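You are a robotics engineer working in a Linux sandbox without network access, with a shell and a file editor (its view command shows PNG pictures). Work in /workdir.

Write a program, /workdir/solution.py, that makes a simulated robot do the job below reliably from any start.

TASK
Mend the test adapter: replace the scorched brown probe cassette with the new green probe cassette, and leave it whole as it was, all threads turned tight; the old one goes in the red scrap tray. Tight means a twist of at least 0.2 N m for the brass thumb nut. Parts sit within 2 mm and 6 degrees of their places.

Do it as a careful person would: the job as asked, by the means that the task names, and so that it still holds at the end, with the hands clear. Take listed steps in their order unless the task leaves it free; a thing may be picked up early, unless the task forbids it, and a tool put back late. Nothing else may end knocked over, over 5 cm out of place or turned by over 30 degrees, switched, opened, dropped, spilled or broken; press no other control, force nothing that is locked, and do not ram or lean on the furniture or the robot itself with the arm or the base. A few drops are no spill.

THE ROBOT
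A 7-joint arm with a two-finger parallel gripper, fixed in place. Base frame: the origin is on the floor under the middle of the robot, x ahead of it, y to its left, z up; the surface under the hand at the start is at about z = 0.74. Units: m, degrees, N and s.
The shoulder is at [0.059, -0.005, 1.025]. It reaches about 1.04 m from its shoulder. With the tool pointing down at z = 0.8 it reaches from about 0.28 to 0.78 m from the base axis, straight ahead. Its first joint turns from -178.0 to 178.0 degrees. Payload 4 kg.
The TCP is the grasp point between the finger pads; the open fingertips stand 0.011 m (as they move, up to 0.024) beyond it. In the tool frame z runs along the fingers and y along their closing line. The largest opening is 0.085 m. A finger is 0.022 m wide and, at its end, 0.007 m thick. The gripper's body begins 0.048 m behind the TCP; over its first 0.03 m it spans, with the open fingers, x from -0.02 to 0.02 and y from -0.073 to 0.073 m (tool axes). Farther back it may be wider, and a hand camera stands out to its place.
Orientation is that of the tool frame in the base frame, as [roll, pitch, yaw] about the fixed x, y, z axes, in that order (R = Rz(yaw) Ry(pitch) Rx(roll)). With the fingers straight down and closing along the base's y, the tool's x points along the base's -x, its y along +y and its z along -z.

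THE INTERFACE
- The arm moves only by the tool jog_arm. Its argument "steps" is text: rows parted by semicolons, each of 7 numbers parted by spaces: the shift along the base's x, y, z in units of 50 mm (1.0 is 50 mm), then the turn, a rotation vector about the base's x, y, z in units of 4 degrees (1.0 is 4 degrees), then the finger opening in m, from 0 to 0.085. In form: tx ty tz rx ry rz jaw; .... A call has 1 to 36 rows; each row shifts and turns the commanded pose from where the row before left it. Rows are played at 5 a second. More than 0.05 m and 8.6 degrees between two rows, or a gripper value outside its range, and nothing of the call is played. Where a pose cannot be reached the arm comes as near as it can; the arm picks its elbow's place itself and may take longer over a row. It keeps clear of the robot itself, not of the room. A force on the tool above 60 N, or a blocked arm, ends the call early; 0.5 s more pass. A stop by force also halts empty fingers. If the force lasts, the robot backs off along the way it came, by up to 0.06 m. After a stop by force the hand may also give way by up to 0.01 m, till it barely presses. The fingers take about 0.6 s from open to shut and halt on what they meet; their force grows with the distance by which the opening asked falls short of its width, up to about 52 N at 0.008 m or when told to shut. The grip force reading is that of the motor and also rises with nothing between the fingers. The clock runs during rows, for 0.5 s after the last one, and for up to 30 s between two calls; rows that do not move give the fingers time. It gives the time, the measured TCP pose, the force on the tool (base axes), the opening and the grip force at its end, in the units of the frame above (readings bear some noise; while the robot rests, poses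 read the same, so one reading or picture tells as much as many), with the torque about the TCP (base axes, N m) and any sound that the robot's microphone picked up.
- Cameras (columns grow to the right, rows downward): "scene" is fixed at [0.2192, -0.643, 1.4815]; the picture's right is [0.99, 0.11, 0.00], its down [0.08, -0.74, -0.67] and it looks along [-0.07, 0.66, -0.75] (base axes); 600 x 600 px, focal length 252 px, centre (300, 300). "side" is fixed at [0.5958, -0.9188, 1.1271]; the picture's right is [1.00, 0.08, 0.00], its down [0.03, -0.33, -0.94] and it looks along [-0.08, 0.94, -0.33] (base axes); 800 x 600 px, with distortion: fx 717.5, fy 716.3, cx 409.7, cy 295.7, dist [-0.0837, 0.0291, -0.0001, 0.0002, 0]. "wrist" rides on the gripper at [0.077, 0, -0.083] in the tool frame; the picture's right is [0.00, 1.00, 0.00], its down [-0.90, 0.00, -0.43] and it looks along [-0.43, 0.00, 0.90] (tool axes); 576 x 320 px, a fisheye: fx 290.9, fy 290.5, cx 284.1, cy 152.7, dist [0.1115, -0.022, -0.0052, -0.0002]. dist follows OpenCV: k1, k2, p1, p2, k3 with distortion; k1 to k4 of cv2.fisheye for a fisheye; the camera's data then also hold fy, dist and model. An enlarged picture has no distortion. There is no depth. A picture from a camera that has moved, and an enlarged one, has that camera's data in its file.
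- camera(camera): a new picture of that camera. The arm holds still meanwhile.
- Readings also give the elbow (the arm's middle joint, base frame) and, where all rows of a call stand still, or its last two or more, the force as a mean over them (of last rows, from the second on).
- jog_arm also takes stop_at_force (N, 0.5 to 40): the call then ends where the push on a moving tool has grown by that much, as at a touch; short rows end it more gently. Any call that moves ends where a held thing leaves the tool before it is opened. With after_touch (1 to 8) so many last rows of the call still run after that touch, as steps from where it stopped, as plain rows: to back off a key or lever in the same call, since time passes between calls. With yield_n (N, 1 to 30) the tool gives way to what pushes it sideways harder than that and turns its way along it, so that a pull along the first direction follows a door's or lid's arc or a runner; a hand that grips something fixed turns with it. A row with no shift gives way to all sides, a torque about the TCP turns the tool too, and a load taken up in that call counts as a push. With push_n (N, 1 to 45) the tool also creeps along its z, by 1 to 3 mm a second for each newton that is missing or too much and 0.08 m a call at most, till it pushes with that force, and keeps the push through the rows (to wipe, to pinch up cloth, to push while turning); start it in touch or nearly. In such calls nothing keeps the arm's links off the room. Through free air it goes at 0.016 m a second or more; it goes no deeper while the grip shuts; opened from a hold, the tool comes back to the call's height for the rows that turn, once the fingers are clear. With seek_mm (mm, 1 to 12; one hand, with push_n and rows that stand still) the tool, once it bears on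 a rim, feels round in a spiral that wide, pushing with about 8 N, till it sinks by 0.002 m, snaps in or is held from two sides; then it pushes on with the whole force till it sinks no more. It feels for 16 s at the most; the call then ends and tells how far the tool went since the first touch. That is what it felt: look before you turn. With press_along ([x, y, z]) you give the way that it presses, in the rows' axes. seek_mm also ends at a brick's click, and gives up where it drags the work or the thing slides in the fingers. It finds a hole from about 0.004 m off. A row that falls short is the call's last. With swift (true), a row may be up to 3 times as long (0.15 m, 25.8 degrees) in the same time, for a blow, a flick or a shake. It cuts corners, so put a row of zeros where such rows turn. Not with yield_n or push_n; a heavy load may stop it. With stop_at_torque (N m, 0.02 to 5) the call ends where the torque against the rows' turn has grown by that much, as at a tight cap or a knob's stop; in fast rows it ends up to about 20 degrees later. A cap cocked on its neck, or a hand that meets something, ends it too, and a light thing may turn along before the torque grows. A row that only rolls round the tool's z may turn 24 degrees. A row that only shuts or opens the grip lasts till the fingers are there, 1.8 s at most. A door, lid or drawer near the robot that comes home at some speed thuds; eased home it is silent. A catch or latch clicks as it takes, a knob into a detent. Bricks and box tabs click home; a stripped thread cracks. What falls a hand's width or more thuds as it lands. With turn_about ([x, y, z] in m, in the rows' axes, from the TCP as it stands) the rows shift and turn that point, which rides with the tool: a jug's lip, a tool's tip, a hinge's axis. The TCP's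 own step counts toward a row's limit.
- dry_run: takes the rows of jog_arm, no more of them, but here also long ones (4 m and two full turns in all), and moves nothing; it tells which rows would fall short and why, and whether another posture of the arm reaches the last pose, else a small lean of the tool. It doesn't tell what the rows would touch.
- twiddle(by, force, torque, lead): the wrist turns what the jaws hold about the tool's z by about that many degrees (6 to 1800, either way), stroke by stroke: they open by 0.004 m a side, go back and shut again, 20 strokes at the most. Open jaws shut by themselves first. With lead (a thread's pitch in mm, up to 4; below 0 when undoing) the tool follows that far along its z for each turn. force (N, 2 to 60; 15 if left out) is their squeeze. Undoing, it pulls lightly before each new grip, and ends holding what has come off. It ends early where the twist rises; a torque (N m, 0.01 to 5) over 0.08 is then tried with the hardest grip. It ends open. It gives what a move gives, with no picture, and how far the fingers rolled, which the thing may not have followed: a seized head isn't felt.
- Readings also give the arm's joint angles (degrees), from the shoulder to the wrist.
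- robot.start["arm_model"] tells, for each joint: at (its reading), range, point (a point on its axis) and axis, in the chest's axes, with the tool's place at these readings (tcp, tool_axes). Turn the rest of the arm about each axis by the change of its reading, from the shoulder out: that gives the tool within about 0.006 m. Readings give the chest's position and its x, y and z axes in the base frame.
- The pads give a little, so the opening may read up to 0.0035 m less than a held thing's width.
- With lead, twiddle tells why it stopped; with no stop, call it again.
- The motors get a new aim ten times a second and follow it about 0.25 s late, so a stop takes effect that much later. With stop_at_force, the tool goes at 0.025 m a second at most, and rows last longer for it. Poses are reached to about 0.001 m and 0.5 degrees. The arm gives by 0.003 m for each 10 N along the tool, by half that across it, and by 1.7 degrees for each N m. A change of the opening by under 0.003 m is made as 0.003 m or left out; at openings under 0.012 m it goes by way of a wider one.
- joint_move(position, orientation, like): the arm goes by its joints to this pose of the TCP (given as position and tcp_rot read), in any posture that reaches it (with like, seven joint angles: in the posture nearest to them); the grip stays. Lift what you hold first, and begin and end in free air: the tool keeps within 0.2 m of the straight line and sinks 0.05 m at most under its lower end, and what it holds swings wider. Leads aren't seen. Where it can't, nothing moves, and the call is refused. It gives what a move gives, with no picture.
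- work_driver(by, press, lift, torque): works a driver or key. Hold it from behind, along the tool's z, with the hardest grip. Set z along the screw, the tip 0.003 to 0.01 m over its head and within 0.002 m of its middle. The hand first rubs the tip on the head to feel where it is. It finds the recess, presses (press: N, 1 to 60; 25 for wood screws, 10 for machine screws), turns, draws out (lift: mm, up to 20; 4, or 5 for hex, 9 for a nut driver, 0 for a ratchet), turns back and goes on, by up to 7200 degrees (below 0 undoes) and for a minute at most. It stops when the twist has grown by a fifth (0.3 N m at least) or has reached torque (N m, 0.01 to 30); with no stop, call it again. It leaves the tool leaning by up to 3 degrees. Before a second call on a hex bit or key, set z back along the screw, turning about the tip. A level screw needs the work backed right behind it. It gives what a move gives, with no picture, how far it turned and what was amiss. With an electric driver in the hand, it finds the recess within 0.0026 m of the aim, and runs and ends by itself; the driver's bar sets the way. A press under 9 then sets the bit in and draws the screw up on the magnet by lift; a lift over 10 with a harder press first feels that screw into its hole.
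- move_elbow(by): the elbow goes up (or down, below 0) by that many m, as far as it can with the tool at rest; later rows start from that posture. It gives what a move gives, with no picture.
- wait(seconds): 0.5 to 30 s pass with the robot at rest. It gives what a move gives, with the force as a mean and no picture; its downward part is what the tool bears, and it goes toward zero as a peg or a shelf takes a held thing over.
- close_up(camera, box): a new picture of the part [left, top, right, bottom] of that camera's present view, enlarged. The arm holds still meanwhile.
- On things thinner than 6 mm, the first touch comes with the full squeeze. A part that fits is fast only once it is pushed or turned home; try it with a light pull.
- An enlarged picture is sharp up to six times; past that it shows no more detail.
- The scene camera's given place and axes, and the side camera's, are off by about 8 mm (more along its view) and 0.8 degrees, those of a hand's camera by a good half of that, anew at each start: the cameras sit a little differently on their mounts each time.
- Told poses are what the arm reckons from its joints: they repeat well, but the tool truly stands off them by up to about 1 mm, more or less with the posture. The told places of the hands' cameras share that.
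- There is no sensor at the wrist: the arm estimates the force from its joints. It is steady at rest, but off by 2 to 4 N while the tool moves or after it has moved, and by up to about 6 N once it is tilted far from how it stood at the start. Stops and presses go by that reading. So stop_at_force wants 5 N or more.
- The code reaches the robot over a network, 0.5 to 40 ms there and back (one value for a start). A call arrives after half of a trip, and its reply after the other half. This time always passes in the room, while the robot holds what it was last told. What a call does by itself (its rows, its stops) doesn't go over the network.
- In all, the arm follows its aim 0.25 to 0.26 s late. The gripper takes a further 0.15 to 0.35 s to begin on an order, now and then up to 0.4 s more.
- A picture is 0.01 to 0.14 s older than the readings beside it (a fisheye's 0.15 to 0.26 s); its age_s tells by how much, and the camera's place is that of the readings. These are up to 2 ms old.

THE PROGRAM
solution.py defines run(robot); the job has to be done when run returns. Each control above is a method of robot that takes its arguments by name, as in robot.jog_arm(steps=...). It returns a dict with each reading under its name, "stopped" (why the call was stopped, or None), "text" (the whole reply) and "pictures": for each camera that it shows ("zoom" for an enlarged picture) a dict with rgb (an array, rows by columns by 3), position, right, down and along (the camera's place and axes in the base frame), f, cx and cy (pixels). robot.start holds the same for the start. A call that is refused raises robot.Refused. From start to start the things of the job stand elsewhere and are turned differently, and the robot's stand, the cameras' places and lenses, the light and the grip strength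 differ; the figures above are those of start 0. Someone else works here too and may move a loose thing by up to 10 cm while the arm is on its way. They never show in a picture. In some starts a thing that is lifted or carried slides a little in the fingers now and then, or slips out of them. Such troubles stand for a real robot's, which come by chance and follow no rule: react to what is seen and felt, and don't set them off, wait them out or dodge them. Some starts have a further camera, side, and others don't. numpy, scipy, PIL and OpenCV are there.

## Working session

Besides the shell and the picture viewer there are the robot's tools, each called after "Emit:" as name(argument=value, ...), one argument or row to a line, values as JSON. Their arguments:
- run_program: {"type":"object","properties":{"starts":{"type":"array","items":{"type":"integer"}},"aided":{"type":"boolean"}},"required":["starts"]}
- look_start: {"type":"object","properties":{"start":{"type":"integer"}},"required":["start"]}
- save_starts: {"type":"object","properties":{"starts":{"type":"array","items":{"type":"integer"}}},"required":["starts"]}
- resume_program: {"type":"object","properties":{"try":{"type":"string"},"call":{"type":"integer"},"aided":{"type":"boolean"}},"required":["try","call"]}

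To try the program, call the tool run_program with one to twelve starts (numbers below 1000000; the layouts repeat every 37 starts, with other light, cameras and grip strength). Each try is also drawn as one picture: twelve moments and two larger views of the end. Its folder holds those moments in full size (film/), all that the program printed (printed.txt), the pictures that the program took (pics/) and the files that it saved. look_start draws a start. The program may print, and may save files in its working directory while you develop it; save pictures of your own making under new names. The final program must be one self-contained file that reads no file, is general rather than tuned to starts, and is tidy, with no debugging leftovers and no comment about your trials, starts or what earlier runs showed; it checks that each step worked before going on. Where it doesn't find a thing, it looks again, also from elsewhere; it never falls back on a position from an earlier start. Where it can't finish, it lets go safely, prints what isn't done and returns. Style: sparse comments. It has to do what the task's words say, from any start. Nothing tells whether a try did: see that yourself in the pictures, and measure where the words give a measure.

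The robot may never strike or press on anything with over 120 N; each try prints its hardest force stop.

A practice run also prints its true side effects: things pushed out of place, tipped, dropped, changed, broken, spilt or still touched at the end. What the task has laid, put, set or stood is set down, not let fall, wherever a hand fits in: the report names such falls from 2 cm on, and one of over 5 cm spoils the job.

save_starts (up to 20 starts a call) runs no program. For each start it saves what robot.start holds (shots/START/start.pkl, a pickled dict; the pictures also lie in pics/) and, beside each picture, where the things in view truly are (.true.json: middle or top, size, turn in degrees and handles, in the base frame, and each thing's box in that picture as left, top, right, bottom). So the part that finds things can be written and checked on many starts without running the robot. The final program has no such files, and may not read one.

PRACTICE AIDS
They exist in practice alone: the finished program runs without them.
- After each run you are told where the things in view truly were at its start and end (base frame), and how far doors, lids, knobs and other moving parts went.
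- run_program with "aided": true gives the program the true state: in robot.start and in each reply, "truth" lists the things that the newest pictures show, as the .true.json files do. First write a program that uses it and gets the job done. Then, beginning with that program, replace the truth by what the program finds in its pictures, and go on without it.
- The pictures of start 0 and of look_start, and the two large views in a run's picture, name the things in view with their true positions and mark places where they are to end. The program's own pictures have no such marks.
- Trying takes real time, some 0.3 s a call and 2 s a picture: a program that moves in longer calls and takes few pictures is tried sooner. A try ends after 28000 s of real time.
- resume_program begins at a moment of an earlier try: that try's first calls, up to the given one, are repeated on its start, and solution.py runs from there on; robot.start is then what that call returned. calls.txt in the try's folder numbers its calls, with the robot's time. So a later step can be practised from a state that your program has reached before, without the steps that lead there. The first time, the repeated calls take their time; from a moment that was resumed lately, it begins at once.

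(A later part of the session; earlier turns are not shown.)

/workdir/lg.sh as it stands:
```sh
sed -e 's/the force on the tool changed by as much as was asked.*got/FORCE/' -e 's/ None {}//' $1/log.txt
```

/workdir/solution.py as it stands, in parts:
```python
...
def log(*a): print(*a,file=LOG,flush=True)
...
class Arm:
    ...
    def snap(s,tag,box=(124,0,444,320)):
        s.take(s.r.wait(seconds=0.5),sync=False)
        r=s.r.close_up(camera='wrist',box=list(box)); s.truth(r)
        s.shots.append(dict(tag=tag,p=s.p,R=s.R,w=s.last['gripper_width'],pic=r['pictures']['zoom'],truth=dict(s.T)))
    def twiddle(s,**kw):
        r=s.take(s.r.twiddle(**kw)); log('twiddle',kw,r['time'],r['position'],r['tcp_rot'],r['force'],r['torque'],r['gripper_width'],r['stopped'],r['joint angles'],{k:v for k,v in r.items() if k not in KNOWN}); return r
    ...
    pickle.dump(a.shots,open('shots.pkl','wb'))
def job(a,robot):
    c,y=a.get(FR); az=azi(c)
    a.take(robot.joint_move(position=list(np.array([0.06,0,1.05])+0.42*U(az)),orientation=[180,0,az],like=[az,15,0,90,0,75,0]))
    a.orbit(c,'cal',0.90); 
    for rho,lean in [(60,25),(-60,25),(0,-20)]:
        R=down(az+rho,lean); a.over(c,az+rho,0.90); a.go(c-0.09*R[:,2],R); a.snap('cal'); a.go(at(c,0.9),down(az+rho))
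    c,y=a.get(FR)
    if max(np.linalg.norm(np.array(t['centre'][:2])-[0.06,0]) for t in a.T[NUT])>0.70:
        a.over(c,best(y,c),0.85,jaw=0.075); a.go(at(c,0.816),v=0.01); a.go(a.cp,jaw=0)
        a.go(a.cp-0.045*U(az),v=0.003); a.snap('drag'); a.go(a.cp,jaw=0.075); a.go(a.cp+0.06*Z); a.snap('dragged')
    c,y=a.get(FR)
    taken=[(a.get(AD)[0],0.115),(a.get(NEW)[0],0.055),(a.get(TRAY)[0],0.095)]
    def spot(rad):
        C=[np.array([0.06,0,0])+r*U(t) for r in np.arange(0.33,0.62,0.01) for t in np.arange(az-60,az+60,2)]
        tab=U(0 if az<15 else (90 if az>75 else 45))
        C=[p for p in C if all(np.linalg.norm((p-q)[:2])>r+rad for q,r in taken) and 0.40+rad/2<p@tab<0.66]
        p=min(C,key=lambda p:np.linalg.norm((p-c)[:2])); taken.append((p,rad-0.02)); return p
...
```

```bash
cd /workdir; sh lg.sh runs/008_start1 | tail -12 | cut -c1-330; echo; grep -h twiddle runs/008_start1/log.txt | sed -e 's/\[[^]]*\]//g' | cut -c1-330; grep -i -h 'sound\|crack\|click\|thud' runs/008_start*/log.txt | cut -c1-300;  sh lg.sh runs/008_start0 | grep -n -m6 -A3 'twiddle' | cut -c1-280 | head -40; ls runs/008_start1; head -c 1500 runs/008_start1/calls.txt
```

```text
go [0.6729 0.0286 0.8305] -> 1371.2 [0.6729, 0.0286, 0.8305] [-179.8, 0.0, 2.7] [-0.1, -2.3, 2.3] [0.69, 0.2, 0.31] 0.0244 44.5
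go [0.6729 0.0286 0.8305] -> 1372.0 [0.6728, 0.0286, 0.8305] [-179.7, 0.0, 2.3] [-0.5, -2.5, 2.2] [0.59, 0.23, 0.32] 0.0244 43.4
go [0.6728 0.0286 0.8305] -> 1372.7 [0.6728, 0.0286, 0.8305] [-179.7, -0.1, 1.9] [-0.5, -1.9, 2.2] [0.23, 0.21, 0.45] 0.0244 44.6
go [0.6728 0.0286 0.8305] -> 1373.4 [0.6728, 0.0286, 0.8305] [-179.7, -0.1, 1.5] [-0.9, -1.9, 2.6] [0.4, 0.24, 0.58] 0.0244 43.8
      TRUTH brass thumb nut [([0.673, 0.029, 0.812], -69.0, 0), ([0.579, -0.064, 0.812], 147.0, 0)]
go [0.6728 0.0286 0.8305] -> 1374.2 [0.6728, 0.0286, 0.8305] [-179.7, -0.1, 1.1] [-0.7, -1.8, 2.6] [0.4, 0.22, 0.47] 0.0244 43.2
go [0.6728 0.0286 0.8305] -> 1374.9 [0.6728, 0.0286, 0.8305] [-179.7, -0.1, 0.8] [-0.7, -2.4, 2.6] [0.68, 0.11, 0.07] 0.0244 43.2
go [0.6728 0.0286 0.8305] -> 1375.6 [0.6728, 0.0286, 0.8305] [-179.7, -0.2, 0.4] [-0.4, -2.9, 2.6] [0.67, 0.15, 0.19] 0.0244 44.0
go [0.6728 0.0286 0.8305] -> 1376.8 [0.6728, 0.0286, 0.8305] [-179.7, -0.2, -0.1] [-0.2, -1.9, 2.1] [0.43, 0.21, 0.01] 0.0452 0.1
go [0.6728 0.0286 0.8705] -> 1377.7 [0.6729, 0.029, 0.8699] [-179.7, -0.2, -0.1] [-0.5, -0.1, 0.7] [0.03, 0.16, 0.05] 0.0452 0.0
go [0.6728 0.0287 0.9   ] -> 1378.6 [0.6729, 0.028, 0.9005] [-179.7, -0.2, -0.1] [-1.6, -1.4, 0.8] [0.25, -0.09, 0.0] 0.0452 0.2
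go [ 0.626 -0.017  0.9  ] -> 1379.7 [0.6257, -0.0171, 0.8994] [-179.9, 0.0, -2.3] [0.8, -1.1, 1.8] [0.26, 0.39, 0.07] 0.0853 0.0

twiddle {'by': -1800, 'force': 15, 'torque': 1.0, 'lead': -1.0} 125.2     0.0372 None  {'fingers rolled': -920.0, 'strokes': 6}
twiddle {'by': -1800, 'force': 15, 'torque': 1.0, 'lead': -1.0} 195.0     0.036 None  {'fingers rolled': -720.0, 'strokes': 5}
twiddle {'by': -1800, 'force': 15, 'torque': 1.0, 'lead': -1.0} 280.1     0.0364 it turns too hard, or the strokes slip, at about 0.62 N m  {'fingers rolled': -563.0, 'strokes': 7}
twiddle {'by': -1800, 'force': 15, 'torque': 1.0, 'lead': -1.0} 323.1     0.0376 it turns too hard, or the strokes slip, at about 0.59 N m  {'fingers rolled': -142.0, 'strokes': 5}
twiddle {'by': -1800, 'force': 15, 'torque': 1.0, 'lead': -1.0} 388.1     0.0248 it has come off its thread and is still held  {'fingers rolled': -490.0, 'strokes': 7}
twiddle {'by': -1800, 'force': 15, 'torque': 1.0, 'lead': -1.0} 502.2     0.036 None  {'fingers rolled': -900.0, 'strokes': 6}
twiddle {'by': -1800, 'force': 15, 'torque': 1.0, 'lead': -1.0} 571.5     0.036 None  {'fingers rolled': -720.0, 'strokes': 5}
twiddle {'by': -1800, 'force': 15, 'torque': 1.0, 'lead': -1.0} 641.3     0.036 None  {'fingers rolled': -720.0, 'strokes': 5}
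twiddle {'by': -1800, 'force': 15, 'torque': 1.0, 'lead': -1.0} 719.5     0.0369 None  {'fingers rolled': -540.0, 'strokes': 6}
twiddle {'by': -1800, 'force': 15, 'torque': 1.0, 'lead': -1.0} 770.6     0.0376 it turns too hard, or the strokes slip, at about 0.59 N m  {'fingers rolled': -180.0, 'strokes': 5}
twiddle {'by': 1800, 'force': 15, 'torque': 0.35, 'lead': 1.0} 1019.2     0.0364 None  {'fingers rolled': 920.0, 'strokes': 6}
twiddle {'by': 1800, 'force': 15, 'torque': 0.35, 'lead': 1.0} 1093.1     0.0372 None  {'fingers rolled': 900.0, 'strokes': 6}
twiddle {'by': 1800, 'force': 15, 'torque': 0.35, 'lead': 1.0} 1135.5     0.0369 the twist at the wrist rose to the torque asked for  {'fingers rolled': 347.0, 'strokes': 4}
twiddle {'by': 1800, 'force': 15, 'torque': 0.35, 'lead': 1.0} 1238.3     0.0372 None  {'fingers rolled': 900.0, 'strokes': 6}
twiddle {'by': 1800, 'force': 15, 'torque': 0.35, 'lead': 1.0} 1311.6     0.0372 None  {'fingers rolled': 900.0, 'strokes': 6}
twiddle {'by': 1800, 'force': 15, 'torque': 0.35, 'lead': 1.0} 1362.0     0.0372 the twist at the wrist rose to the torque asked for  {'fingers rolled': 372.0, 'strokes': 5}
28:twiddle {'by': -1800, 'force': 15, 'torque': 1.0, 'lead': -1.0} 126.0 [0.5329, -0.1441, 0.8336] [180.0, 0.0, -177.1] [-0.8, -1.5, 0.4] [0.18, -0.14, -0.11] 0.0371 None [-45.4, 49.3, -49.5, 92.5, 42.4, 58.7, 165.5] {'fingers rolled': -920.0, 'strokes': 6}
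29-      TRUTH brass thumb nut [([0.487, -0.02, 0.812], -70.0, 0), ([0.533, -0.144, 0.817], 135.0, 0)]
30:twiddle {'by': -1800, 'force': 15, 'torque': 1.0, 'lead': -1.0} 194.6 [0.5329, -0.144, 0.8354] [-179.9, 0.0, -177.7] [-1.1, -0.7, 3.1] [-0.01, -0.29, 0.03] 0.0367 None [-44.9, 48.6, -48.4, 92.5, 41.3, 58.3, 165.7] {'fingers rolled': -720.0, 'strokes': 5}
31-      TRUTH brass thumb nut [([0.487, -0.02, 0.812], -70.0, 0), ([0.533, -0.144, 0.824], -44.0, 0)]
32:twiddle {'by': -1800, 'force': 15, 'torque': 1.0, 'lead': -1.0} 245.3 [0.533, -0.1436, 0.8426] [-179.7, 0.1, -177.4] [-1.2, -2.3, -0.1] [0.27, -0.35, -0.14] 0.0245 it has come off its thread and is still held [-44.8, 47.7, -48.4, 92.3, 40.6, 58.8, 166.3] {'fingers rolled': -54
33-      TRUTH brass thumb nut [([0.487, -0.02, 0.812], -70.0, 0), ([0.533, -0.144, 0.823], -44.0, 0)]
34-      TRUTH brass thumb nut [([0.487, -0.02, 0.812], -70.0, 0), ([0.533, -0.144, 0.848], -44.0, 0)]
35-go [ 0.533  -0.1436  0.8676] -> 247.6 [0.5327, -0.1438, 0.8672] [-179.7, 0.1, -177.5] [-1.4, 2.3, -0.4] [-0.31, -0.37, -0.01] 0.0245 51.7
--
56:twiddle {'by': -1800, 'force': 15, 'torque': 1.0, 'lead': -1.0} 358.8 [0.4873, -0.02, 0.8342] [179.4, 0.5, -152.7] [-0.9, -0.9, -0.4] [-0.08, -0.25, 0.13] 0.0371 None [-39.1, 46.8, -57.7, 106.1, 47.7, 55.1, 167.2] {'fingers rolled': -930.0, 'strokes': 6}
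57-      TRUTH brass thumb nut [([0.487, -0.02, 0.817], 133.0, 0), ([0.639, -0.192, 0.748], 115.0, 0)]
58:twiddle {'by': -1800, 'force': 15, 'torque': 1.0, 'lead': -1.0} 429.1 [0.4877, -0.0199, 0.8369] [179.9, 0.3, -152.7] [-2.7, -0.1, -1.5] [-0.07, -0.5, 0.04] 0.036 None [-38.5, 46.1, -57.2, 105.9, 47.2, 55.3, 167.2] {'fingers rolled': -720.0, 'strokes': 5}
59-      TRUTH brass thumb nut [([0.487, -0.02, 0.824], -47.0, 0), ([0.639, -0.192, 0.748], 115.0, 0)]
60:twiddle {'by': -1800, 'force': 15, 'torque': 1.0, 'lead': -1.0} 479.8 [0.4869, -0.0198, 0.8437] [179.9, -0.1, -152.6] [-0.1, 2.1, -3.0] [-0.34, -0.07, -0.17] 0.0241 it has come off its thread and is still held [-38.6, 45.5, -57.7, 105.4, 46.3, 56.5, 168.0] {'fingers rolled': -
61-      TRUTH brass thumb nut [([0.487, -0.02, 0.823], -47.0, 0), ([0.639, -0.192, 0.748], 115.0, 0)]
62-      TRUTH brass thumb nut [([0.487, -0.02, 0.818], -49.0, 0), ([0.639, -0.192, 0.748], 115.0, 0)]
63-go [ 0.4869 -0.0198  0.8687] -> 482.0 [0.4868, -0.0196, 0.8666] [179.9, -0.1, -152.6] [-2.5, -0.2, 1.5] [-0.01, -0.45, -0.16] 0.0 39.7 stopped in row 4: the held thing left the tool; the commanded pose is now the measured one {'stopped in row 4': 'the held thing left the tool;
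calls.txt
film
film.png
log.txt
pics
printed.txt
shots.pkl
solution.py
1 7.3 s joint_move
2 9.4 s jog_arm
3 11.7 s jog_arm
4 12.7 s wait
5 12.7 s close_up
6 14.9 s jog_arm
7 15.9 s wait
8 15.9 s close_up
9 18.1 s jog_arm
10 19.1 s wait
11 19.1 s close_up
12 21.4 s jog_arm
13 22.4 s wait
14 22.5 s close_up
15 24.7 s jog_arm
16 25.8 s wait
17 25.8 s close_up
18 27.9 s jog_arm
19 29.3 s jog_arm
20 30.3 s wait
21 30.3 s close_up
22 31.8 s jog_arm
23 35.4 s jog_arm
24 36.8 s jog_arm
25 37.9 s wait
26 37.9 s close_up
27 39.4 s jog_arm
28 41.5 s jog_arm
29 42.9 s jog_arm
30 43.9 s wait
31 44.0 s close_up
32 45.4 s jog_arm
33 46.6 s jog_arm
34 47.6 s wait
35 47.7 s close_up
36 48.4 s jog_arm
37 49.3 s jog_arm
38 125.2 s twiddle
39 195.0 s twiddle
40 280.1 s twiddle
41 323.1 s twiddle
42 388.1 s twiddle
43 389.1 s wait
44 389.1 s close_up
45 390.5 s jog_arm
46 391.5 s wait
47 391.5 s close_up
48 394.3 s jog_arm
49 397.2 s jog_arm
50 398.5 s jog_arm
51 399.6 s wait
52 399.6 s close_up
53 402.8 s jog_arm
54 403.9 s jog_arm
55 404.8 s jog_arm
56 405.9 s wait
57 405.9 s close_up
58 409.0 s jog_arm
59 410.1 s wait
60 410.1 s close_up
61 413.2 s jog_arm
62 414.2 s wait
63 414.3 s close_up
64 417.6 s jog_arm
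65 418.6 s wait
66 418.6 s close_up
67 419.8 s jog_arm
68 423.1 s jog_arm
69 424.1 s wait
70 424.2 s close_up
71 425.1 s jog_arm
72 426.0 s jog_arm
73 502.2 s twiddle
74 571.5 s twiddle
75 641.3 s twiddle
76 719.5 s twiddle
77 770.6 s twiddle
78 771.7 s wait
79 771.7 s close_up
80 773.1 s jog_arm
81 774.1 s wait
82 774.1 s close_up
83 776.5 s jog_arm
84 777
```

```bash
cd /workdir; sh lg.sh runs/008_start1 | awk '/twiddle/{f=1} f' | head -75 | cut -c1-300; sh lg.sh runs/008_start1 | grep -B4 -m1 twiddle | cut -c1-200
```

```text
twiddle {'by': -1800, 'force': 15, 'torque': 1.0, 'lead': -1.0} 125.2 [0.58, -0.0637, 0.8333] [-179.8, 0.1, -167.5] [0.8, 0.3, 0.8] [0.04, -0.02, -0.06] 0.0372 None [-33.5, 51.9, -49.1, 86.3, 42.8, 61.6, 166.8] {'fingers rolled': -920.0, 'strokes': 6}
      TRUTH brass thumb nut [([0.673, 0.029, 0.812], -135.0, 0), ([0.579, -0.064, 0.817], 59.0, 0)]
twiddle {'by': -1800, 'force': 15, 'torque': 1.0, 'lead': -1.0} 195.0 [0.5794, -0.0641, 0.8354] [179.2, 0.4, -167.6] [-0.6, -1.0, 1.4] [0.23, -0.11, 0.01] 0.036 None [-34.2, 51.8, -49.2, 86.2, 41.6, 61.4, 168.1] {'fingers rolled': -720.0, 'strokes': 5}
      TRUTH brass thumb nut [([0.673, 0.029, 0.812], -135.0, 0), ([0.579, -0.064, 0.818], -120.0, 0)]
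twiddle {'by': -1800, 'force': 15, 'torque': 1.0, 'lead': -1.0} 280.1 [0.5789, -0.0646, 0.8365] [-179.8, -0.9, 60.8] [0.9, -0.9, 3.7] [0.22, 0.09, 0.03] 0.0364 it turns too hard, or the strokes slip, at about 0.62 N m [-17.4, 42.5, -16.2, 87.0, 12.6, 52.1, 58.3] {'fingers rolled': -563.0, 'strokes':
twiddle {'by': -1800, 'force': 15, 'torque': 1.0, 'lead': -1.0} 323.1 [0.5787, -0.0649, 0.8365] [179.8, -1.1, 62.2] [0.9, -1.5, 0.3] [0.42, 0.24, 0.04] 0.0376 it turns too hard, or the strokes slip, at about 0.59 N m [-17.7, 42.3, -16.5, 87.6, 12.9, 51.5, 59.4] {'fingers rolled': -142.0, 'strokes': 
      TRUTH brass thumb nut [([0.673, 0.029, 0.812], -135.0, 0), ([0.578, -0.065, 0.825], 17.0, 2)]
twiddle {'by': -1800, 'force': 15, 'torque': 1.0, 'lead': -1.0} 388.1 [0.5789, -0.0653, 0.8428] [179.3, 0.9, -168.4] [-0.8, -2.8, 1.2] [0.59, -0.01, -0.02] 0.0248 it has come off its thread and is still held [-34.5, 50.7, -49.1, 86.4, 40.8, 61.2, 167.8] {'fingers rolled': -490.0, 'strokes': 7}
      TRUTH brass thumb nut [([0.673, 0.029, 0.812], -135.0, 0), ([0.578, -0.065, 0.824], 17.0, 2)]
      TRUTH brass thumb nut [([0.673, 0.029, 0.812], -135.0, 0), ([0.579, -0.064, 0.849], 17.0, 2)]
go [ 0.5789 -0.0653  0.8678] -> 390.5 [0.5795, -0.0649, 0.8677] [179.3, 0.9, -168.4] [-1.7, -1.2, 1.1] [0.37, -0.09, -0.09] 0.0248 44.2
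      TRUTH brass thumb nut [([0.673, 0.029, 0.812], -135.0, 0), ([0.578, -0.064, 0.849], 17.0, 2)]
      TRUTH brass thumb nut [([0.673, 0.029, 0.812], -135.0, 0), ([0.61, 0.043, 0.848], -71.0, 1)]
go [0.6104 0.0416 0.8662] -> 394.3 [0.6107, 0.0416, 0.8662] [179.8, 0.0, 103.7] [1.1, -0.6, 3.0] [0.38, 0.14, 0.07] 0.0248 44.1
      TRUTH brass thumb nut [([0.673, 0.029, 0.812], -135.0, 0), ([0.642, 0.15, 0.847], -160.0, 1)]
go [0.6415 0.148  0.865 ] -> 397.2 [0.641, 0.1492, 0.8653] [179.8, -0.2, 14.5] [0.3, -0.7, 0.8] [0.23, -0.03, 0.11] 0.0248 44.0
      TRUTH brass thumb nut [([0.673, 0.029, 0.812], -135.0, 0), ([0.642, 0.149, 0.766], -160.0, 1)]
go [0.6415 0.148  0.785 ] -> 398.5 [0.641, 0.1481, 0.7848] [179.8, -0.3, 14.6] [-2.5, -1.3, -0.1] [0.34, -0.31, 0.23] 0.0248 44.2
      TRUTH brass thumb nut [([0.673, 0.029, 0.812], -135.0, 0), ([0.641, 0.149, 0.767], -160.0, 1)]
      TRUTH brass thumb nut [([0.673, 0.029, 0.812], -135.0, 0), ([0.642, 0.149, 0.748], -160.0, 1)]
go [0.6415 0.148  0.76  ] -> 402.8 [0.6411, 0.1485, 0.7665] [179.8, -0.3, 14.6] [-0.7, -1.0, 2.7] [0.29, -0.08, 0.13] 0.0248 43.6 stopped in row 13: FORCE"}
      TRUTH brass thumb nut [([0.673, 0.029, 0.812], -135.0, 0), ([0.642, 0.149, 0.748], -160.0, 0)]
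go [0.6411 0.1485 0.7665] -> 403.9 [0.6411, 0.1485, 0.7665] [179.8, -0.2, 14.6] [-0.4, -0.9, 2.3] [0.29, -0.08, 0.12] 0.0404 0.1
go [0.6411 0.1485 0.8065] -> 404.8 [0.6409, 0.1482, 0.8065] [179.8, -0.3, 14.6] [0.1, 0.0, 1.1] [0.24, -0.14, -0.01] 0.0404 0.1
go [0.64   0.1679 0.8   ] -> 409.0 [0.6402, 0.1674, 0.7996] [-179.7, 0.4, -86.0] [-0.2, -2.0, 2.3] [0.36, 0.1, 0.02] 0.0404 0.1
go [0.6221 0.1431 0.8   ] -> 413.2 [0.6223, 0.1427, 0.8005] [179.9, 0.2, 14.3] [-1.2, -1.2, 0.8] [0.33, -0.07, 0.04] 0.0404 0.0
go [0.6497 0.1298 0.8   ] -> 417.6 [0.649, 0.1305, 0.7997] [-179.7, 0.0, 114.1] [1.2, -0.3, 2.2] [0.27, 0.23, 0.0] 0.0404 0.0
go [0.6495 0.13   0.865 ] -> 419.8 [0.6494, 0.1299, 0.8652] [-179.8, 0.1, 114.0] [0.6, -1.7, 0.0] [0.37, 0.04, -0.06] 0.0404 0.1
go [0.6727 0.0297 0.865 ] -> 423.1 [0.6728, 0.0289, 0.8649] [-179.7, 0.1, 2.7] [0.0, 0.9, -0.2] [-0.09, 0.14, -0.02] 0.0452 0.1
go [0.673 0.029 0.85 ] -> 425.1 [0.6733, 0.0292, 0.8504] [-179.8, 0.1, 2.9] [-0.4, -2.1, 1.1] [0.41, -0.03, 0.15] 0.0452 0.0
go [0.673 0.029 0.831] -> 426.0 [0.6729, 0.029, 0.8306] [-179.8, 0.2, 2.9] [0.2, 0.0, 0.6] [0.15, 0.06, 0.11] 0.0452 0.0
      TRUTH brass thumb nut [([0.673, 0.029, 0.815], 46.0, 0), ([0.642, 0.149, 0.748], -160.0, 0)]
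twiddle {'by': -1800, 'force': 15, 'torque': 1.0, 'lead': -1.0} 502.2 [0.673, 0.0287, 0.8328] [179.7, 0.5, -177.8] [1.1, -0.7, 2.7] [0.34, 0.05, 0.03] 0.036 None [-14.6, 58.1, -39.9, 64.1, 35.6, 68.7, 158.7] {'fingers rolled': -900.0, 'strokes': 6}
      TRUTH brass thumb nut [([0.673, 0.029, 0.817], 47.0, 0), ([0.642, 0.149, 0.748], -160.0, 0)]
twiddle {'by': -1800, 'force': 15, 'torque': 1.0, 'lead': -1.0} 571.5 [0.6733, 0.0286, 0.8353] [179.9, -0.5, -177.9] [0.1, -1.8, 0.7] [0.3, 0.19, 0.01] 0.036 None [-13.6, 58.4, -38.9, 62.2, 34.4, 70.5, 159.6] {'fingers rolled': -720.0, 'strokes': 5}
      TRUTH brass thumb nut [([0.673, 0.029, 0.818], 46.0, 0), ([0.642, 0.149, 0.748], -160.0, 0)]
twiddle {'by': -1800, 'force': 15, 'torque': 1.0, 'lead': -1.0} 641.3 [0.6734, 0.0287, 0.8371] [-179.5, -0.3, -178.1] [-0.7, -3.2, 1.1] [0.69, -0.02, 0.1] 0.036 None [-13.1, 57.8, -37.9, 62.5, 34.0, 70.2, 159.3] {'fingers rolled': -720.0, 'strokes': 5}
      TRUTH brass thumb nut [([0.673, 0.029, 0.818], 1.0, 0), ([0.642, 0.149, 0.748], -160.0, 0)]
twiddle {'by': -1800, 'force': 15, 'torque': 1.0, 'lead': -1.0} 719.5 [0.6732, 0.0286, 0.8389] [-180.0, 0.2, -178.7] [0.6, -1.4, 2.5] [0.36, 0.15, 0.04] 0.0369 None [-13.5, 57.3, -37.8, 63.2, 33.5, 69.3, 159.0] {'fingers rolled': -540.0, 'strokes': 6}
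      TRUTH brass thumb nut [([0.673, 0.029, 0.818], 0.0, 0), ([0.642, 0.149, 0.748], -160.0, 0)]
twiddle {'by': -1800, 'force': 15, 'torque': 1.0, 'lead': -1.0} 770.6 [0.6729, 0.0286, 0.8391] [179.7, -0.1, 33.8] [0.7, -2.0, 0.7] [0.36, 0.19, -0.04] 0.0376 it turns too hard, or the strokes slip, at about 0.59 N m [0.3, 51.9, -5.0, 64.1, 4.6, 64.0, 28.4] {'fingers rolled': -180.0, 'strokes': 5}
      TRUTH brass thumb nut [([0.673, 0.029, 0.838], 0.0, 0), ([0.642, 0.149, 0.748], -160.0, 0)]
go [0.6729 0.0286 0.8641] -> 773.1 [0.6732, 0.0286, 0.8642] [179.7, -0.1, 33.8] [0.5, -2.2, 0.3] [0.47, 0.13, -0.03] 0.0248 43.5
      TRUTH brass thumb nut [([0.459, -0.011, 0.839], -35.0, 0), ([0.642, 0.149, 0.748], -160.0, 0)]
go [ 0.4598 -0.012   0.865 ] -> 776.5 [0.4596, -0.0115, 0.8652] [179.9, 0.1, -1.7] [-1.4, -1.1, 1.3] [0.26, -0.09, -0.01] 0.0248 43.8
      TRUTH brass thumb nut [([0.459, -0.012, 0.759], -35.0, 0), ([0.642, 0.149, 0.748], -160.0, 0)]
go [ 0.4598 -0.012   0.785 ] -> 777.8 [0.4597, -0.0118, 0.7846] [179.9, 0.2, -1.6] [0.6, -2.8, 0.2] [0.4, 0.15, 0.04] 0.0248 43.4
      TRUTH brass thumb nut [([0.459, -0.011, 0.759], -35.0, 0), ([0.642, 0.149, 0.748], -160.0, 0)]
      TRUTH brass thumb nut [([0.46, -0.012, 0.748], -35.0, 0), ([0.642, 0.149, 0.748], -160.0, 0)]
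go [ 0.4598 -0.012   0.76  ] -> 781.1 [0.4603, -0.0119, 0.7737] [179.9, 0.2, -1.6] [-0.3, -0.4, 1.7] [0.27, 0.17, 0.01] 0.0248 43.6 stopped in row 9: FORCE"}
go [ 0.4603 -0.0119  0.7737] -> 782.2 [0.4603, -0.0119, 0.7737] [179.9, 0.2, -1.6] [-0.1, -0.4, 1.2] [0.27, 0.17, 0.01] 0.0396 0.1
go [ 0.4603 -0.0119  0.8137] -> 783.2 [0.4599, -0.0115, 0.8144] [179.9, 0.0, -1.6] [-1.5, -1.8, 1.5] [0.3, -0.19, -0.11] 0.0396 0.1
go [ 0.4602 -0.0118  0.875 ] -> 785.4 [0.4597, -0.0126, 0.8755] [179.9, 0.1, -1.6] [-2.0, -3.3, -0.2] [0.63, -0.14, -0.23] 0.0396 0.2
go [ 0.626 -0.017  0.875] -> 787.3 [0.6259, -0.0173, 0.8747] [-179.7, 0.1, 45.0] [-0.5, -0.9, 1.5] [0.17, -0.02, 0.02] 0.0756 0.1
go [ 0.626 -0.017  0.84 ] -> 789.3 [0.6257, -0.0172, 0.8398] [-179.7, 0.1, 44.8] [-0.3, -0.1, 1.3] [-0.01, 0.09, 0.07] 0.0756 0.0
go [ 0.626 -0.017  0.816] -> 790.4 [0.6263, -0.0169, 0.8161] [-179.8, 0.1, 44.8] [0.0, -1.6, 0.5] [0.47, 0.11, -0.09] 0.0756 0.0
      TRUTH blue clamping frame [([0.625, -0.017, 0.799], -135.0, 0)]
go [ 0.6261 -0.017   0.816 ] -> 792.3 [0.6261, -0.017, 0.8161] [-179.9, 0.0, 44.8] [0.6, -1.7, 0.8] [0.33, 0.15, 0.12] 0.054 44.1
      TRUTH blue clamping frame [([0.625, -0.017, 0.839], -135.0, 0)]
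go [ 0.6261 -0.017   0.8561] -> 795.3 [0.6259, -0.017, 0.856] [-179.9, 0.0, 44.8] [0.1, -0.8, -1.9] [0.32, 0.12, -0.07] 0.054 43.2
      TRUTH blue clamping frame [([0.551, 0.361, 0.841], -144.0, 0)]
go [0.5517 0.361  0.86  ] -> 800.1 [0.5519, 0.3612, 0.8584] [179.7, -0.1, 36.4] [0.4, -2.1, -0.1] [0.42, 0.05, 0.0] 0.054 43.9
      TRUTH blue clamping frame [([0.551, 0.36, 0.762], -144.0, 0)]
go [0.5517 0.361  0.78  ] -> 801.6 [0.5518, 0.3606, 0.7793] [179.8, -0.1, 36.4] [0.4, -0.2, -1.6] [0.12, 0.16, 0.04] 0.054 44.1
      TRUTH blue clamping frame [([0.552, 0.361, 0.745], -144.0, 0)]
go [0.5517 0.361  0.755 ] -> 805.5 [0.5523, 0.3609, 0.7619] [179.8, -0.2, 36.4] [1.1, -1.1, 0.8] [0.14, 0.34, -0.02] 0.054 43.5 stopped in row 12: FORCE"}
      TRUTH blue clamping frame [([0.551, 0.361, 0.745], -144.0, 0)]
go [0.5523 0.3609 0.7619] -> 806.9 [0.5522, 0.3608, 0.7619] [179.8, -0.2, 36.4] [0.1, -1.1, 1.5] [0.38, 0.15, -0.03] 0.0752 0.1
go [0.5523 0.3609 0.8619] -> 808.2 [0.5522, 0.3611, 0.8625] [179.8, -0.3, 36.4] [0.5, -0.8, -0.8] [0.35, 0.16, -0.14] 0.0752 0.0
go [0.5429 0.3789 0.85  ] -> 812.4 [0.5431, 0.3783, 0.8501] [-179.7, 0.1, -64.1] [0.5, -0.8, 1.5] [0.28, 0.09, 0.05] 0.0752 0.1
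go [0.5356 0.3491 0.85  ] -> 816.6 [0.5346, 0.3491, 0.8504] [179.8, -0.1, 36.3] [-0.7, -1.9, 0.8] [0.49, 0.04, -0.03] 0.0752 0.1
go [0.5662 0.3471 0.85  ] -> 820.8 [0.5666, 0.3463, 0.8503] [-179.9, 0.2, 136.4] [0.2, -1.1, 2.6] [0.22, 0.2, -0.05] 0.0752 0.1
go [0.5663 0.3469 0.875 ] -> 822.6 [0.566, 0.3466, 0.8755] [-179.9, 0.2, 136.1] [0.3, -1.1, 0.3] [0.22, 0.18, -0.11] 0.0752 0.0
go [ 0.626 -0.017  0.875] -> 826.1 [0.6266, -0.0182, 0.8752] [-179.8, -0.3, 44.9] [1.2, -1.3, 1.8] [0.36, 0.29, 0.05] 0.0704 0.0
go [ 0.626 -0.017  0.84 ] -> 828.1 [0.626, -0.0175, 0.8396] [-179.8, -0.1, 45.0] [0.9, 0.2, 1.6] [0.11, 0.15, 0.03] 0.0704 0.1
go [ 0.5793 -0.0637  0.865 ] -> 46.6 [0.5791, -0.063, 0.8654] [-179.9, 0.0, -7.0] [-3.0, -0.6, 3.6] [0.11, -0.5, 0.08] 0.0452 0.0
go [ 0.579 -0.064  0.85 ] -> 48.4 [0.5791, -0.064, 0.8502] [-180.0, 0.1, -7.0] [-0.7, 0.1, 3.4] [0.11, -0.16, 0.1] 0.0452 0.1
go [ 0.579 -0.064  0.831] -> 49.3 [0.5788, -0.0639, 0.8308] [-180.0, 0.2, -7.0] [1.2, -2.1, 0.7] [0.53, 0.19, 0.0] 0.0452 0.1
      TRUTH brass thumb nut [([0.673, 0.029, 0.812], -135.0, 0), ([0.579, -0.064, 0.815], 61.0, 0)]
twiddle {'by': -1800, 'force': 15, 'torque': 1.0, 'lead': -1.0} 125.2 [0.58, -0.0637, 0.8333] [-179.8, 0.1, -167.5] [0.8, 0.3, 0.8] [0.04, -0.02, -0.06] 0.0372 None [-33.5, 51.9, -49.1, 86.3, 42.8, 61
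```

```bash
cd /workdir; grep -n twiddle runs/008_start1/calls.txt | tail -4; cp solution.py tmp/aided_test.py; python3 - <<'E'
s=open('tmp/aided_test.py').read()
s=s[:s.index('def job(')]+'''def job(a,robot):
    for tq in (0.1,0.1,0.2,0.35,0.35,0.5,0.5,0.7,1.0):
        r=a.twiddle(by=720,force=15,torque=tq,lead=1.0); log(r['text'][:700])
        a.snap('x')
    r=robot.wait(seconds=1); log(r['text'][:1500])
    r=a.twiddle(by=-90,force=15,torque=0.2,lead=-1.0); a.snap('x')
    r=a.twiddle(by=-90,force=15,torque=0.3,lead=-1.0); a.snap('x')
    r=a.twiddle(by=-90,force=15,torque=1.0,lead=-1.0); a.snap('x')
'''
open('solution.py','w').write(s)
E
```

```text
242:242 1135.5 s twiddle
280:280 1238.3 s twiddle
283:283 1311.6 s twiddle
286:286 1362.0 s twiddle
```

Emit:
resume_program(
  try="runs/008_start1",
  call=283,
  aided=true,
)

```text
start 1: the program ran to its end; ended at 1630 s after 37 calls; force stops 0; side effects: none; picture: runs/009_start1/film.png
truly, at the start (base frame, m): grey test adapter middle [0.625, -0.017, 0.778], turned -135.0 degrees; green probe cassette middle [0.519, 0.207, 0.755], turned -62.0 degrees; blue clamping frame middle [0.626, -0.017, 0.799], turned -135.0 degrees; brass thumb nut middle [0.673, 0.029, 0.812], turned -135.0 degrees; brass thumb nut middle [0.579, -0.064, 0.812], turned -135.0 degrees; scorched brown probe cassette middle [0.626, -0.017, 0.789], turned -135.0 degrees; red scrap tray top [0.575, -0.29, 0.744], turned -90.0 degrees
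truly, at the end (base frame, m): grey test adapter middle [0.625, -0.017, 0.778], turned -135.0 degrees; green probe cassette middle [0.626, -0.017, 0.789], turned 45.0 degrees; blue clamping frame middle [0.626, -0.018, 0.799], turned -135.0 degrees; brass thumb nut middle [0.673, 0.029, 0.812], turned -81.0 degrees; brass thumb nut middle [0.579, -0.064, 0.812], turned 148.0 degrees; scorched brown probe cassette middle [0.575, -0.289, 0.759], turned 90.0 degrees; red scrap tray top [0.575, -0.29, 0.744], turned -90.0 degrees; leaflet middle [0.895, -0.111, 0.873], turned -100.0 degrees; red scrap tray middle [0.575, -0.29, 0.755], turned -90.0 degrees
```

```bash
cd /workdir; cat runs/009_start1/log.txt | grep -v '^chest\|^elbow\|^joint\|^$' | cut -c1-330 | sed -e "s/'by': 720, 'force': 15, //" | grep -v '^position\|^tcp_rot\|^force\|^time\|^gripper\|^finger_f' | head -120
```

```text
      TRUTH grey test adapter [([0.625, -0.017, 0.778], -135.0, 0)]
      TRUTH green probe cassette [([0.626, -0.017, 0.789], 45.0, 0)]
      TRUTH blue clamping frame [([0.626, -0.018, 0.799], -135.0, 0)]
      TRUTH brass thumb nut [([0.672, 0.029, 0.813], -33.0, 0), ([0.579, -0.064, 0.812], 147.0, 0)]
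      TRUTH scorched brown probe cassette [([0.575, -0.289, 0.759], 90.0, 0)]
      TRUTH red scrap tray [([0.575, -0.29, 0.744], -90.0, None), ([0.575, -0.29, 0.755], -90.0, 0)]
      TRUTH leaflet [([0.895, -0.111, 0.873], -100.0, 0)]
      TRUTH brass thumb nut [([0.673, 0.029, 0.812], -43.0, 0), ([0.579, -0.064, 0.812], 147.0, 0)]
      TRUTH red scrap tray [([0.575, -0.29, 0.755], -90.0, 0)]
twiddle {'torque': 0.1, 'lead': 1.0} 1360.5 [0.6737, 0.0284, 0.832] [-179.5, 0.3, -5.8] [1.1, -1.3, 0.2] [0.22, 0.3, 0.06] 0.0372 the twist at the wrist rose to the torque asked for [2.2, 52.5, -0.2, 63.8, -0.4, 63.9, -7.9] {'fingers rolled': 361.0, 'strokes': 5}
mean force: [0.75, -1.46, 0.56]
torque: [0.22, 0.3, 0.06]
fingers rolled: 361.0
strokes: 5
stopped: the twist at the wrist rose to the torque asked for
      TRUTH brass thumb nut [([0.673, 0.029, 0.812], -50.0, 0), ([0.579, -0.064, 0.812], 147.0, 0)]
twiddle {'torque': 0.1, 'lead': 1.0} 1373.0 [0.6734, 0.0284, 0.8321] [-179.5, 0.3, -8.6] [-0.2, 0.1, -0.5] [0.18, 0.23, 0.09] 0.0372 the twist at the wrist rose to the torque asked for [2.5, 52.4, 0.5, 64.0, -1.0, 63.8, -10.3] {'fingers rolled': 1.0, 'strokes': 2}
mean force: [-0.25, 0.0, -0.4]
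torque: [0.18, 0.23, 0.09]
fingers rolled: 1.0
strokes: 2
stopped: the twist at the wrist rose to the torque asked for
      TRUTH brass thumb nut [([0.673, 0.029, 0.812], -57.0, 0), ([0.579, -0.064, 0.812], 147.0, 0)]
twiddle {'torque': 0.2, 'lead': 1.0} 1385.8 [0.673, 0.0287, 0.8322] [-179.6, 0.4, -11.9] [0.5, -1.7, 1.2] [0.21, 0.24, 0.04] 0.0372 the twist at the wrist rose to the torque asked for [2.9, 52.4, 1.4, 63.9, -1.7, 64.0, -13.2] {'fingers rolled': 1.0, 'strokes': 2}
mean force: [0.31, -1.65, 0.98]
torque: [0.21, 0.24, 0.04]
fingers rolled: 1.0
strokes: 2
stopped: the twist at the wrist rose to the torque asked for
      TRUTH brass thumb nut [([0.673, 0.029, 0.812], -67.0, 0), ([0.579, -0.064, 0.812], 147.0, 0)]
twiddle {'torque': 0.35, 'lead': 1.0} 1398.6 [0.6728, 0.0288, 0.8321] [-179.6, 0.4, -23.2] [0.4, -0.1, 1.6] [0.07, 0.33, 0.0] 0.036 the twist at the wrist rose to the torque asked for [4.2, 52.3, 4.1, 64.2, -4.1, 63.9, -23.0] {'fingers rolled': 2.0, 'strokes': 2}
mean force: [0.01, -0.28, 1.08]
torque: [0.07, 0.33, 0.0]
fingers rolled: 2.0
strokes: 2
stopped: the twist at the wrist rose to the torque asked for
      TRUTH brass thumb nut [([0.673, 0.029, 0.812], -70.0, 0), ([0.579, -0.064, 0.812], 147.0, 0)]
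twiddle {'torque': 0.35, 'lead': 1.0} 1411.1 [0.6727, 0.0287, 0.8318] [-180.0, 0.4, -26.1] [1.0, -1.2, 0.6] [0.24, 0.33, 0.03] 0.0372 the twist at the wrist rose to the torque asked for [4.7, 52.4, 5.0, 64.1, -4.6, 64.1, -25.7] {'fingers rolled': 1.0, 'strokes': 2}
mean force: [1.01, -0.73, 0.14]
torque: [0.24, 0.33, 0.03]
fingers rolled: 1.0
strokes: 2
stopped: the twist at the wrist rose to the torque asked for
      TRUTH brass thumb nut [([0.673, 0.029, 0.812], -71.0, 0), ([0.579, -0.064, 0.812], 147.0, 0)]
twiddle {'torque': 0.5, 'lead': 1.0} 1424.0 [0.6733, 0.0287, 0.8305] [-180.0, 0.4, -31.1] [1.4, -0.9, 1.5] [0.25, 0.34, 0.07] 0.036 the twist at the wrist rose to the torque asked for [5.3, 52.6, 6.2, 64.0, -5.7, 64.1, -30.1] {'fingers rolled': 1.0, 'strokes': 2}
mean force: [1.27, -0.86, 1.38]
torque: [0.25, 0.34, 0.07]
fingers rolled: 1.0
strokes: 2
stopped: the twist at the wrist rose to the torque asked for
      TRUTH brass thumb nut [([0.673, 0.029, 0.812], -77.0, 0), ([0.579, -0.064, 0.812], 147.0, 0)]
twiddle {'torque': 0.5, 'lead': 1.0} 1494.8 [0.6734, 0.0281, 0.8288] [179.8, 0.7, -61.6] [-0.3, -0.2, 1.4] [0.05, 0.16, 0.12] 0.0369 None [8.2, 53.0, 12.9, 64.1, -12.0, 64.6, -56.6] {'fingers rolled': 567.0, 'strokes': 7}
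mean force: [-0.3, -0.16, 1.39]
torque: [0.05, 0.16, 0.12]
fingers rolled: 567.0
strokes: 7
      TRUTH brass thumb nut [([0.673, 0.029, 0.812], -80.0, 0), ([0.579, -0.064, 0.812], 148.0, 0)]
twiddle {'torque': 0.7, 'lead': 1.0} 1549.4 [0.6734, 0.0285, 0.8293] [-179.8, 0.7, -50.1] [0.8, -1.8, 2.2] [0.48, 0.2, 0.01] 0.0364 it turns too hard, or the strokes slip, at about 0.67 N m [6.9, 52.7, 10.3, 64.3, -9.9, 64.0, -46.3] {'fingers rolled': 323.0, 'strokes': 6}
mean force: [0.85, -1.92, 2.15]
torque: [0.48, 0.2, 0.01]
fingers rolled: 323.0
strokes: 6
stopped: it turns too hard, or the strokes slip, at about 0.67 N m
      TRUTH brass thumb nut [([0.673, 0.029, 0.812], -82.0, 0), ([0.579, -0.064, 0.812], 148.0, 0)]
twiddle {'torque': 1.0, 'lead': 1.0} 1591.3 [0.6732, 0.0289, 0.8292] [-179.9, 0.7, -53.3] [-0.6, -0.5, 1.3] [0.24, 0.25, 0.09] 0.0376 it turns too hard, or the strokes slip, at about 0.71 N m [7.4, 52.8, 11.2, 64.3, -10.6, 64.2, -49.1] {'fingers rolled': 143.0, 'strokes': 5}
mean force: [-0.5, -0.35, 1.56]
torque: [0.24, 0.25, 0.09]
fingers rolled: 143.0
strokes: 5
stopped: it turns too hard, or the strokes slip, at about 0.71 N m
mean force: [-0.59, -0.45, 1.33]
torque: [0.23, 0.25, 0.1]
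twiddle {'by': -90, 'force': 15, 'torque': 0.2, 'lead': -1.0} 1605.6 [0.6734, 0.0288, 0.829] [-179.9, 0.7, -52.2] [0.0, -1.1, 0.4] [0.31, 0.12, 0.15] 0.0376 the twist at the wrist rose to the torque asked for [7.3, 52.8, 11.0, 64.3, -10.4, 64.1, -48.2] {'fingers rolled': 0.0, 'strokes': 2}
twiddle {'by': -90, 'force': 15, 'torque': 0.3, 'lead': -1.0} 1619.2 [0.6734, 0.0287, 0.8289] [180.0, 0.7, -38.7] [-1.2, -2.2, 1.5] [0.46, 0.05, -0.04] 0.0369 the twist at the wrist rose to the torque asked for [6.0, 52.8, 7.9, 63.9, -7.5, 64.3, -36.5] {'fingers rolled': -12.0, 'strokes': 2}
      TRUTH brass thumb nut [([0.673, 0.029, 0.812], -81.0, 0), ([0.579, -0.064, 0.812], 148.0, 0)]
twiddle {'by': -90, 'force': 15, 'torque': 1.0, 'lead': -1.0} 1629.3 [0.6737, 0.0287, 0.8289] [-179.5, 0.1, 51.3] [-0.8, -0.2, -0.4] [0.08, 0.06, 0.05] 0.036 None [-3.4, 53.8, -13.1, 63.2, 11.4, 64.6, 41.9] {'fingers rolled': -90.0, 'strokes': 2}
```

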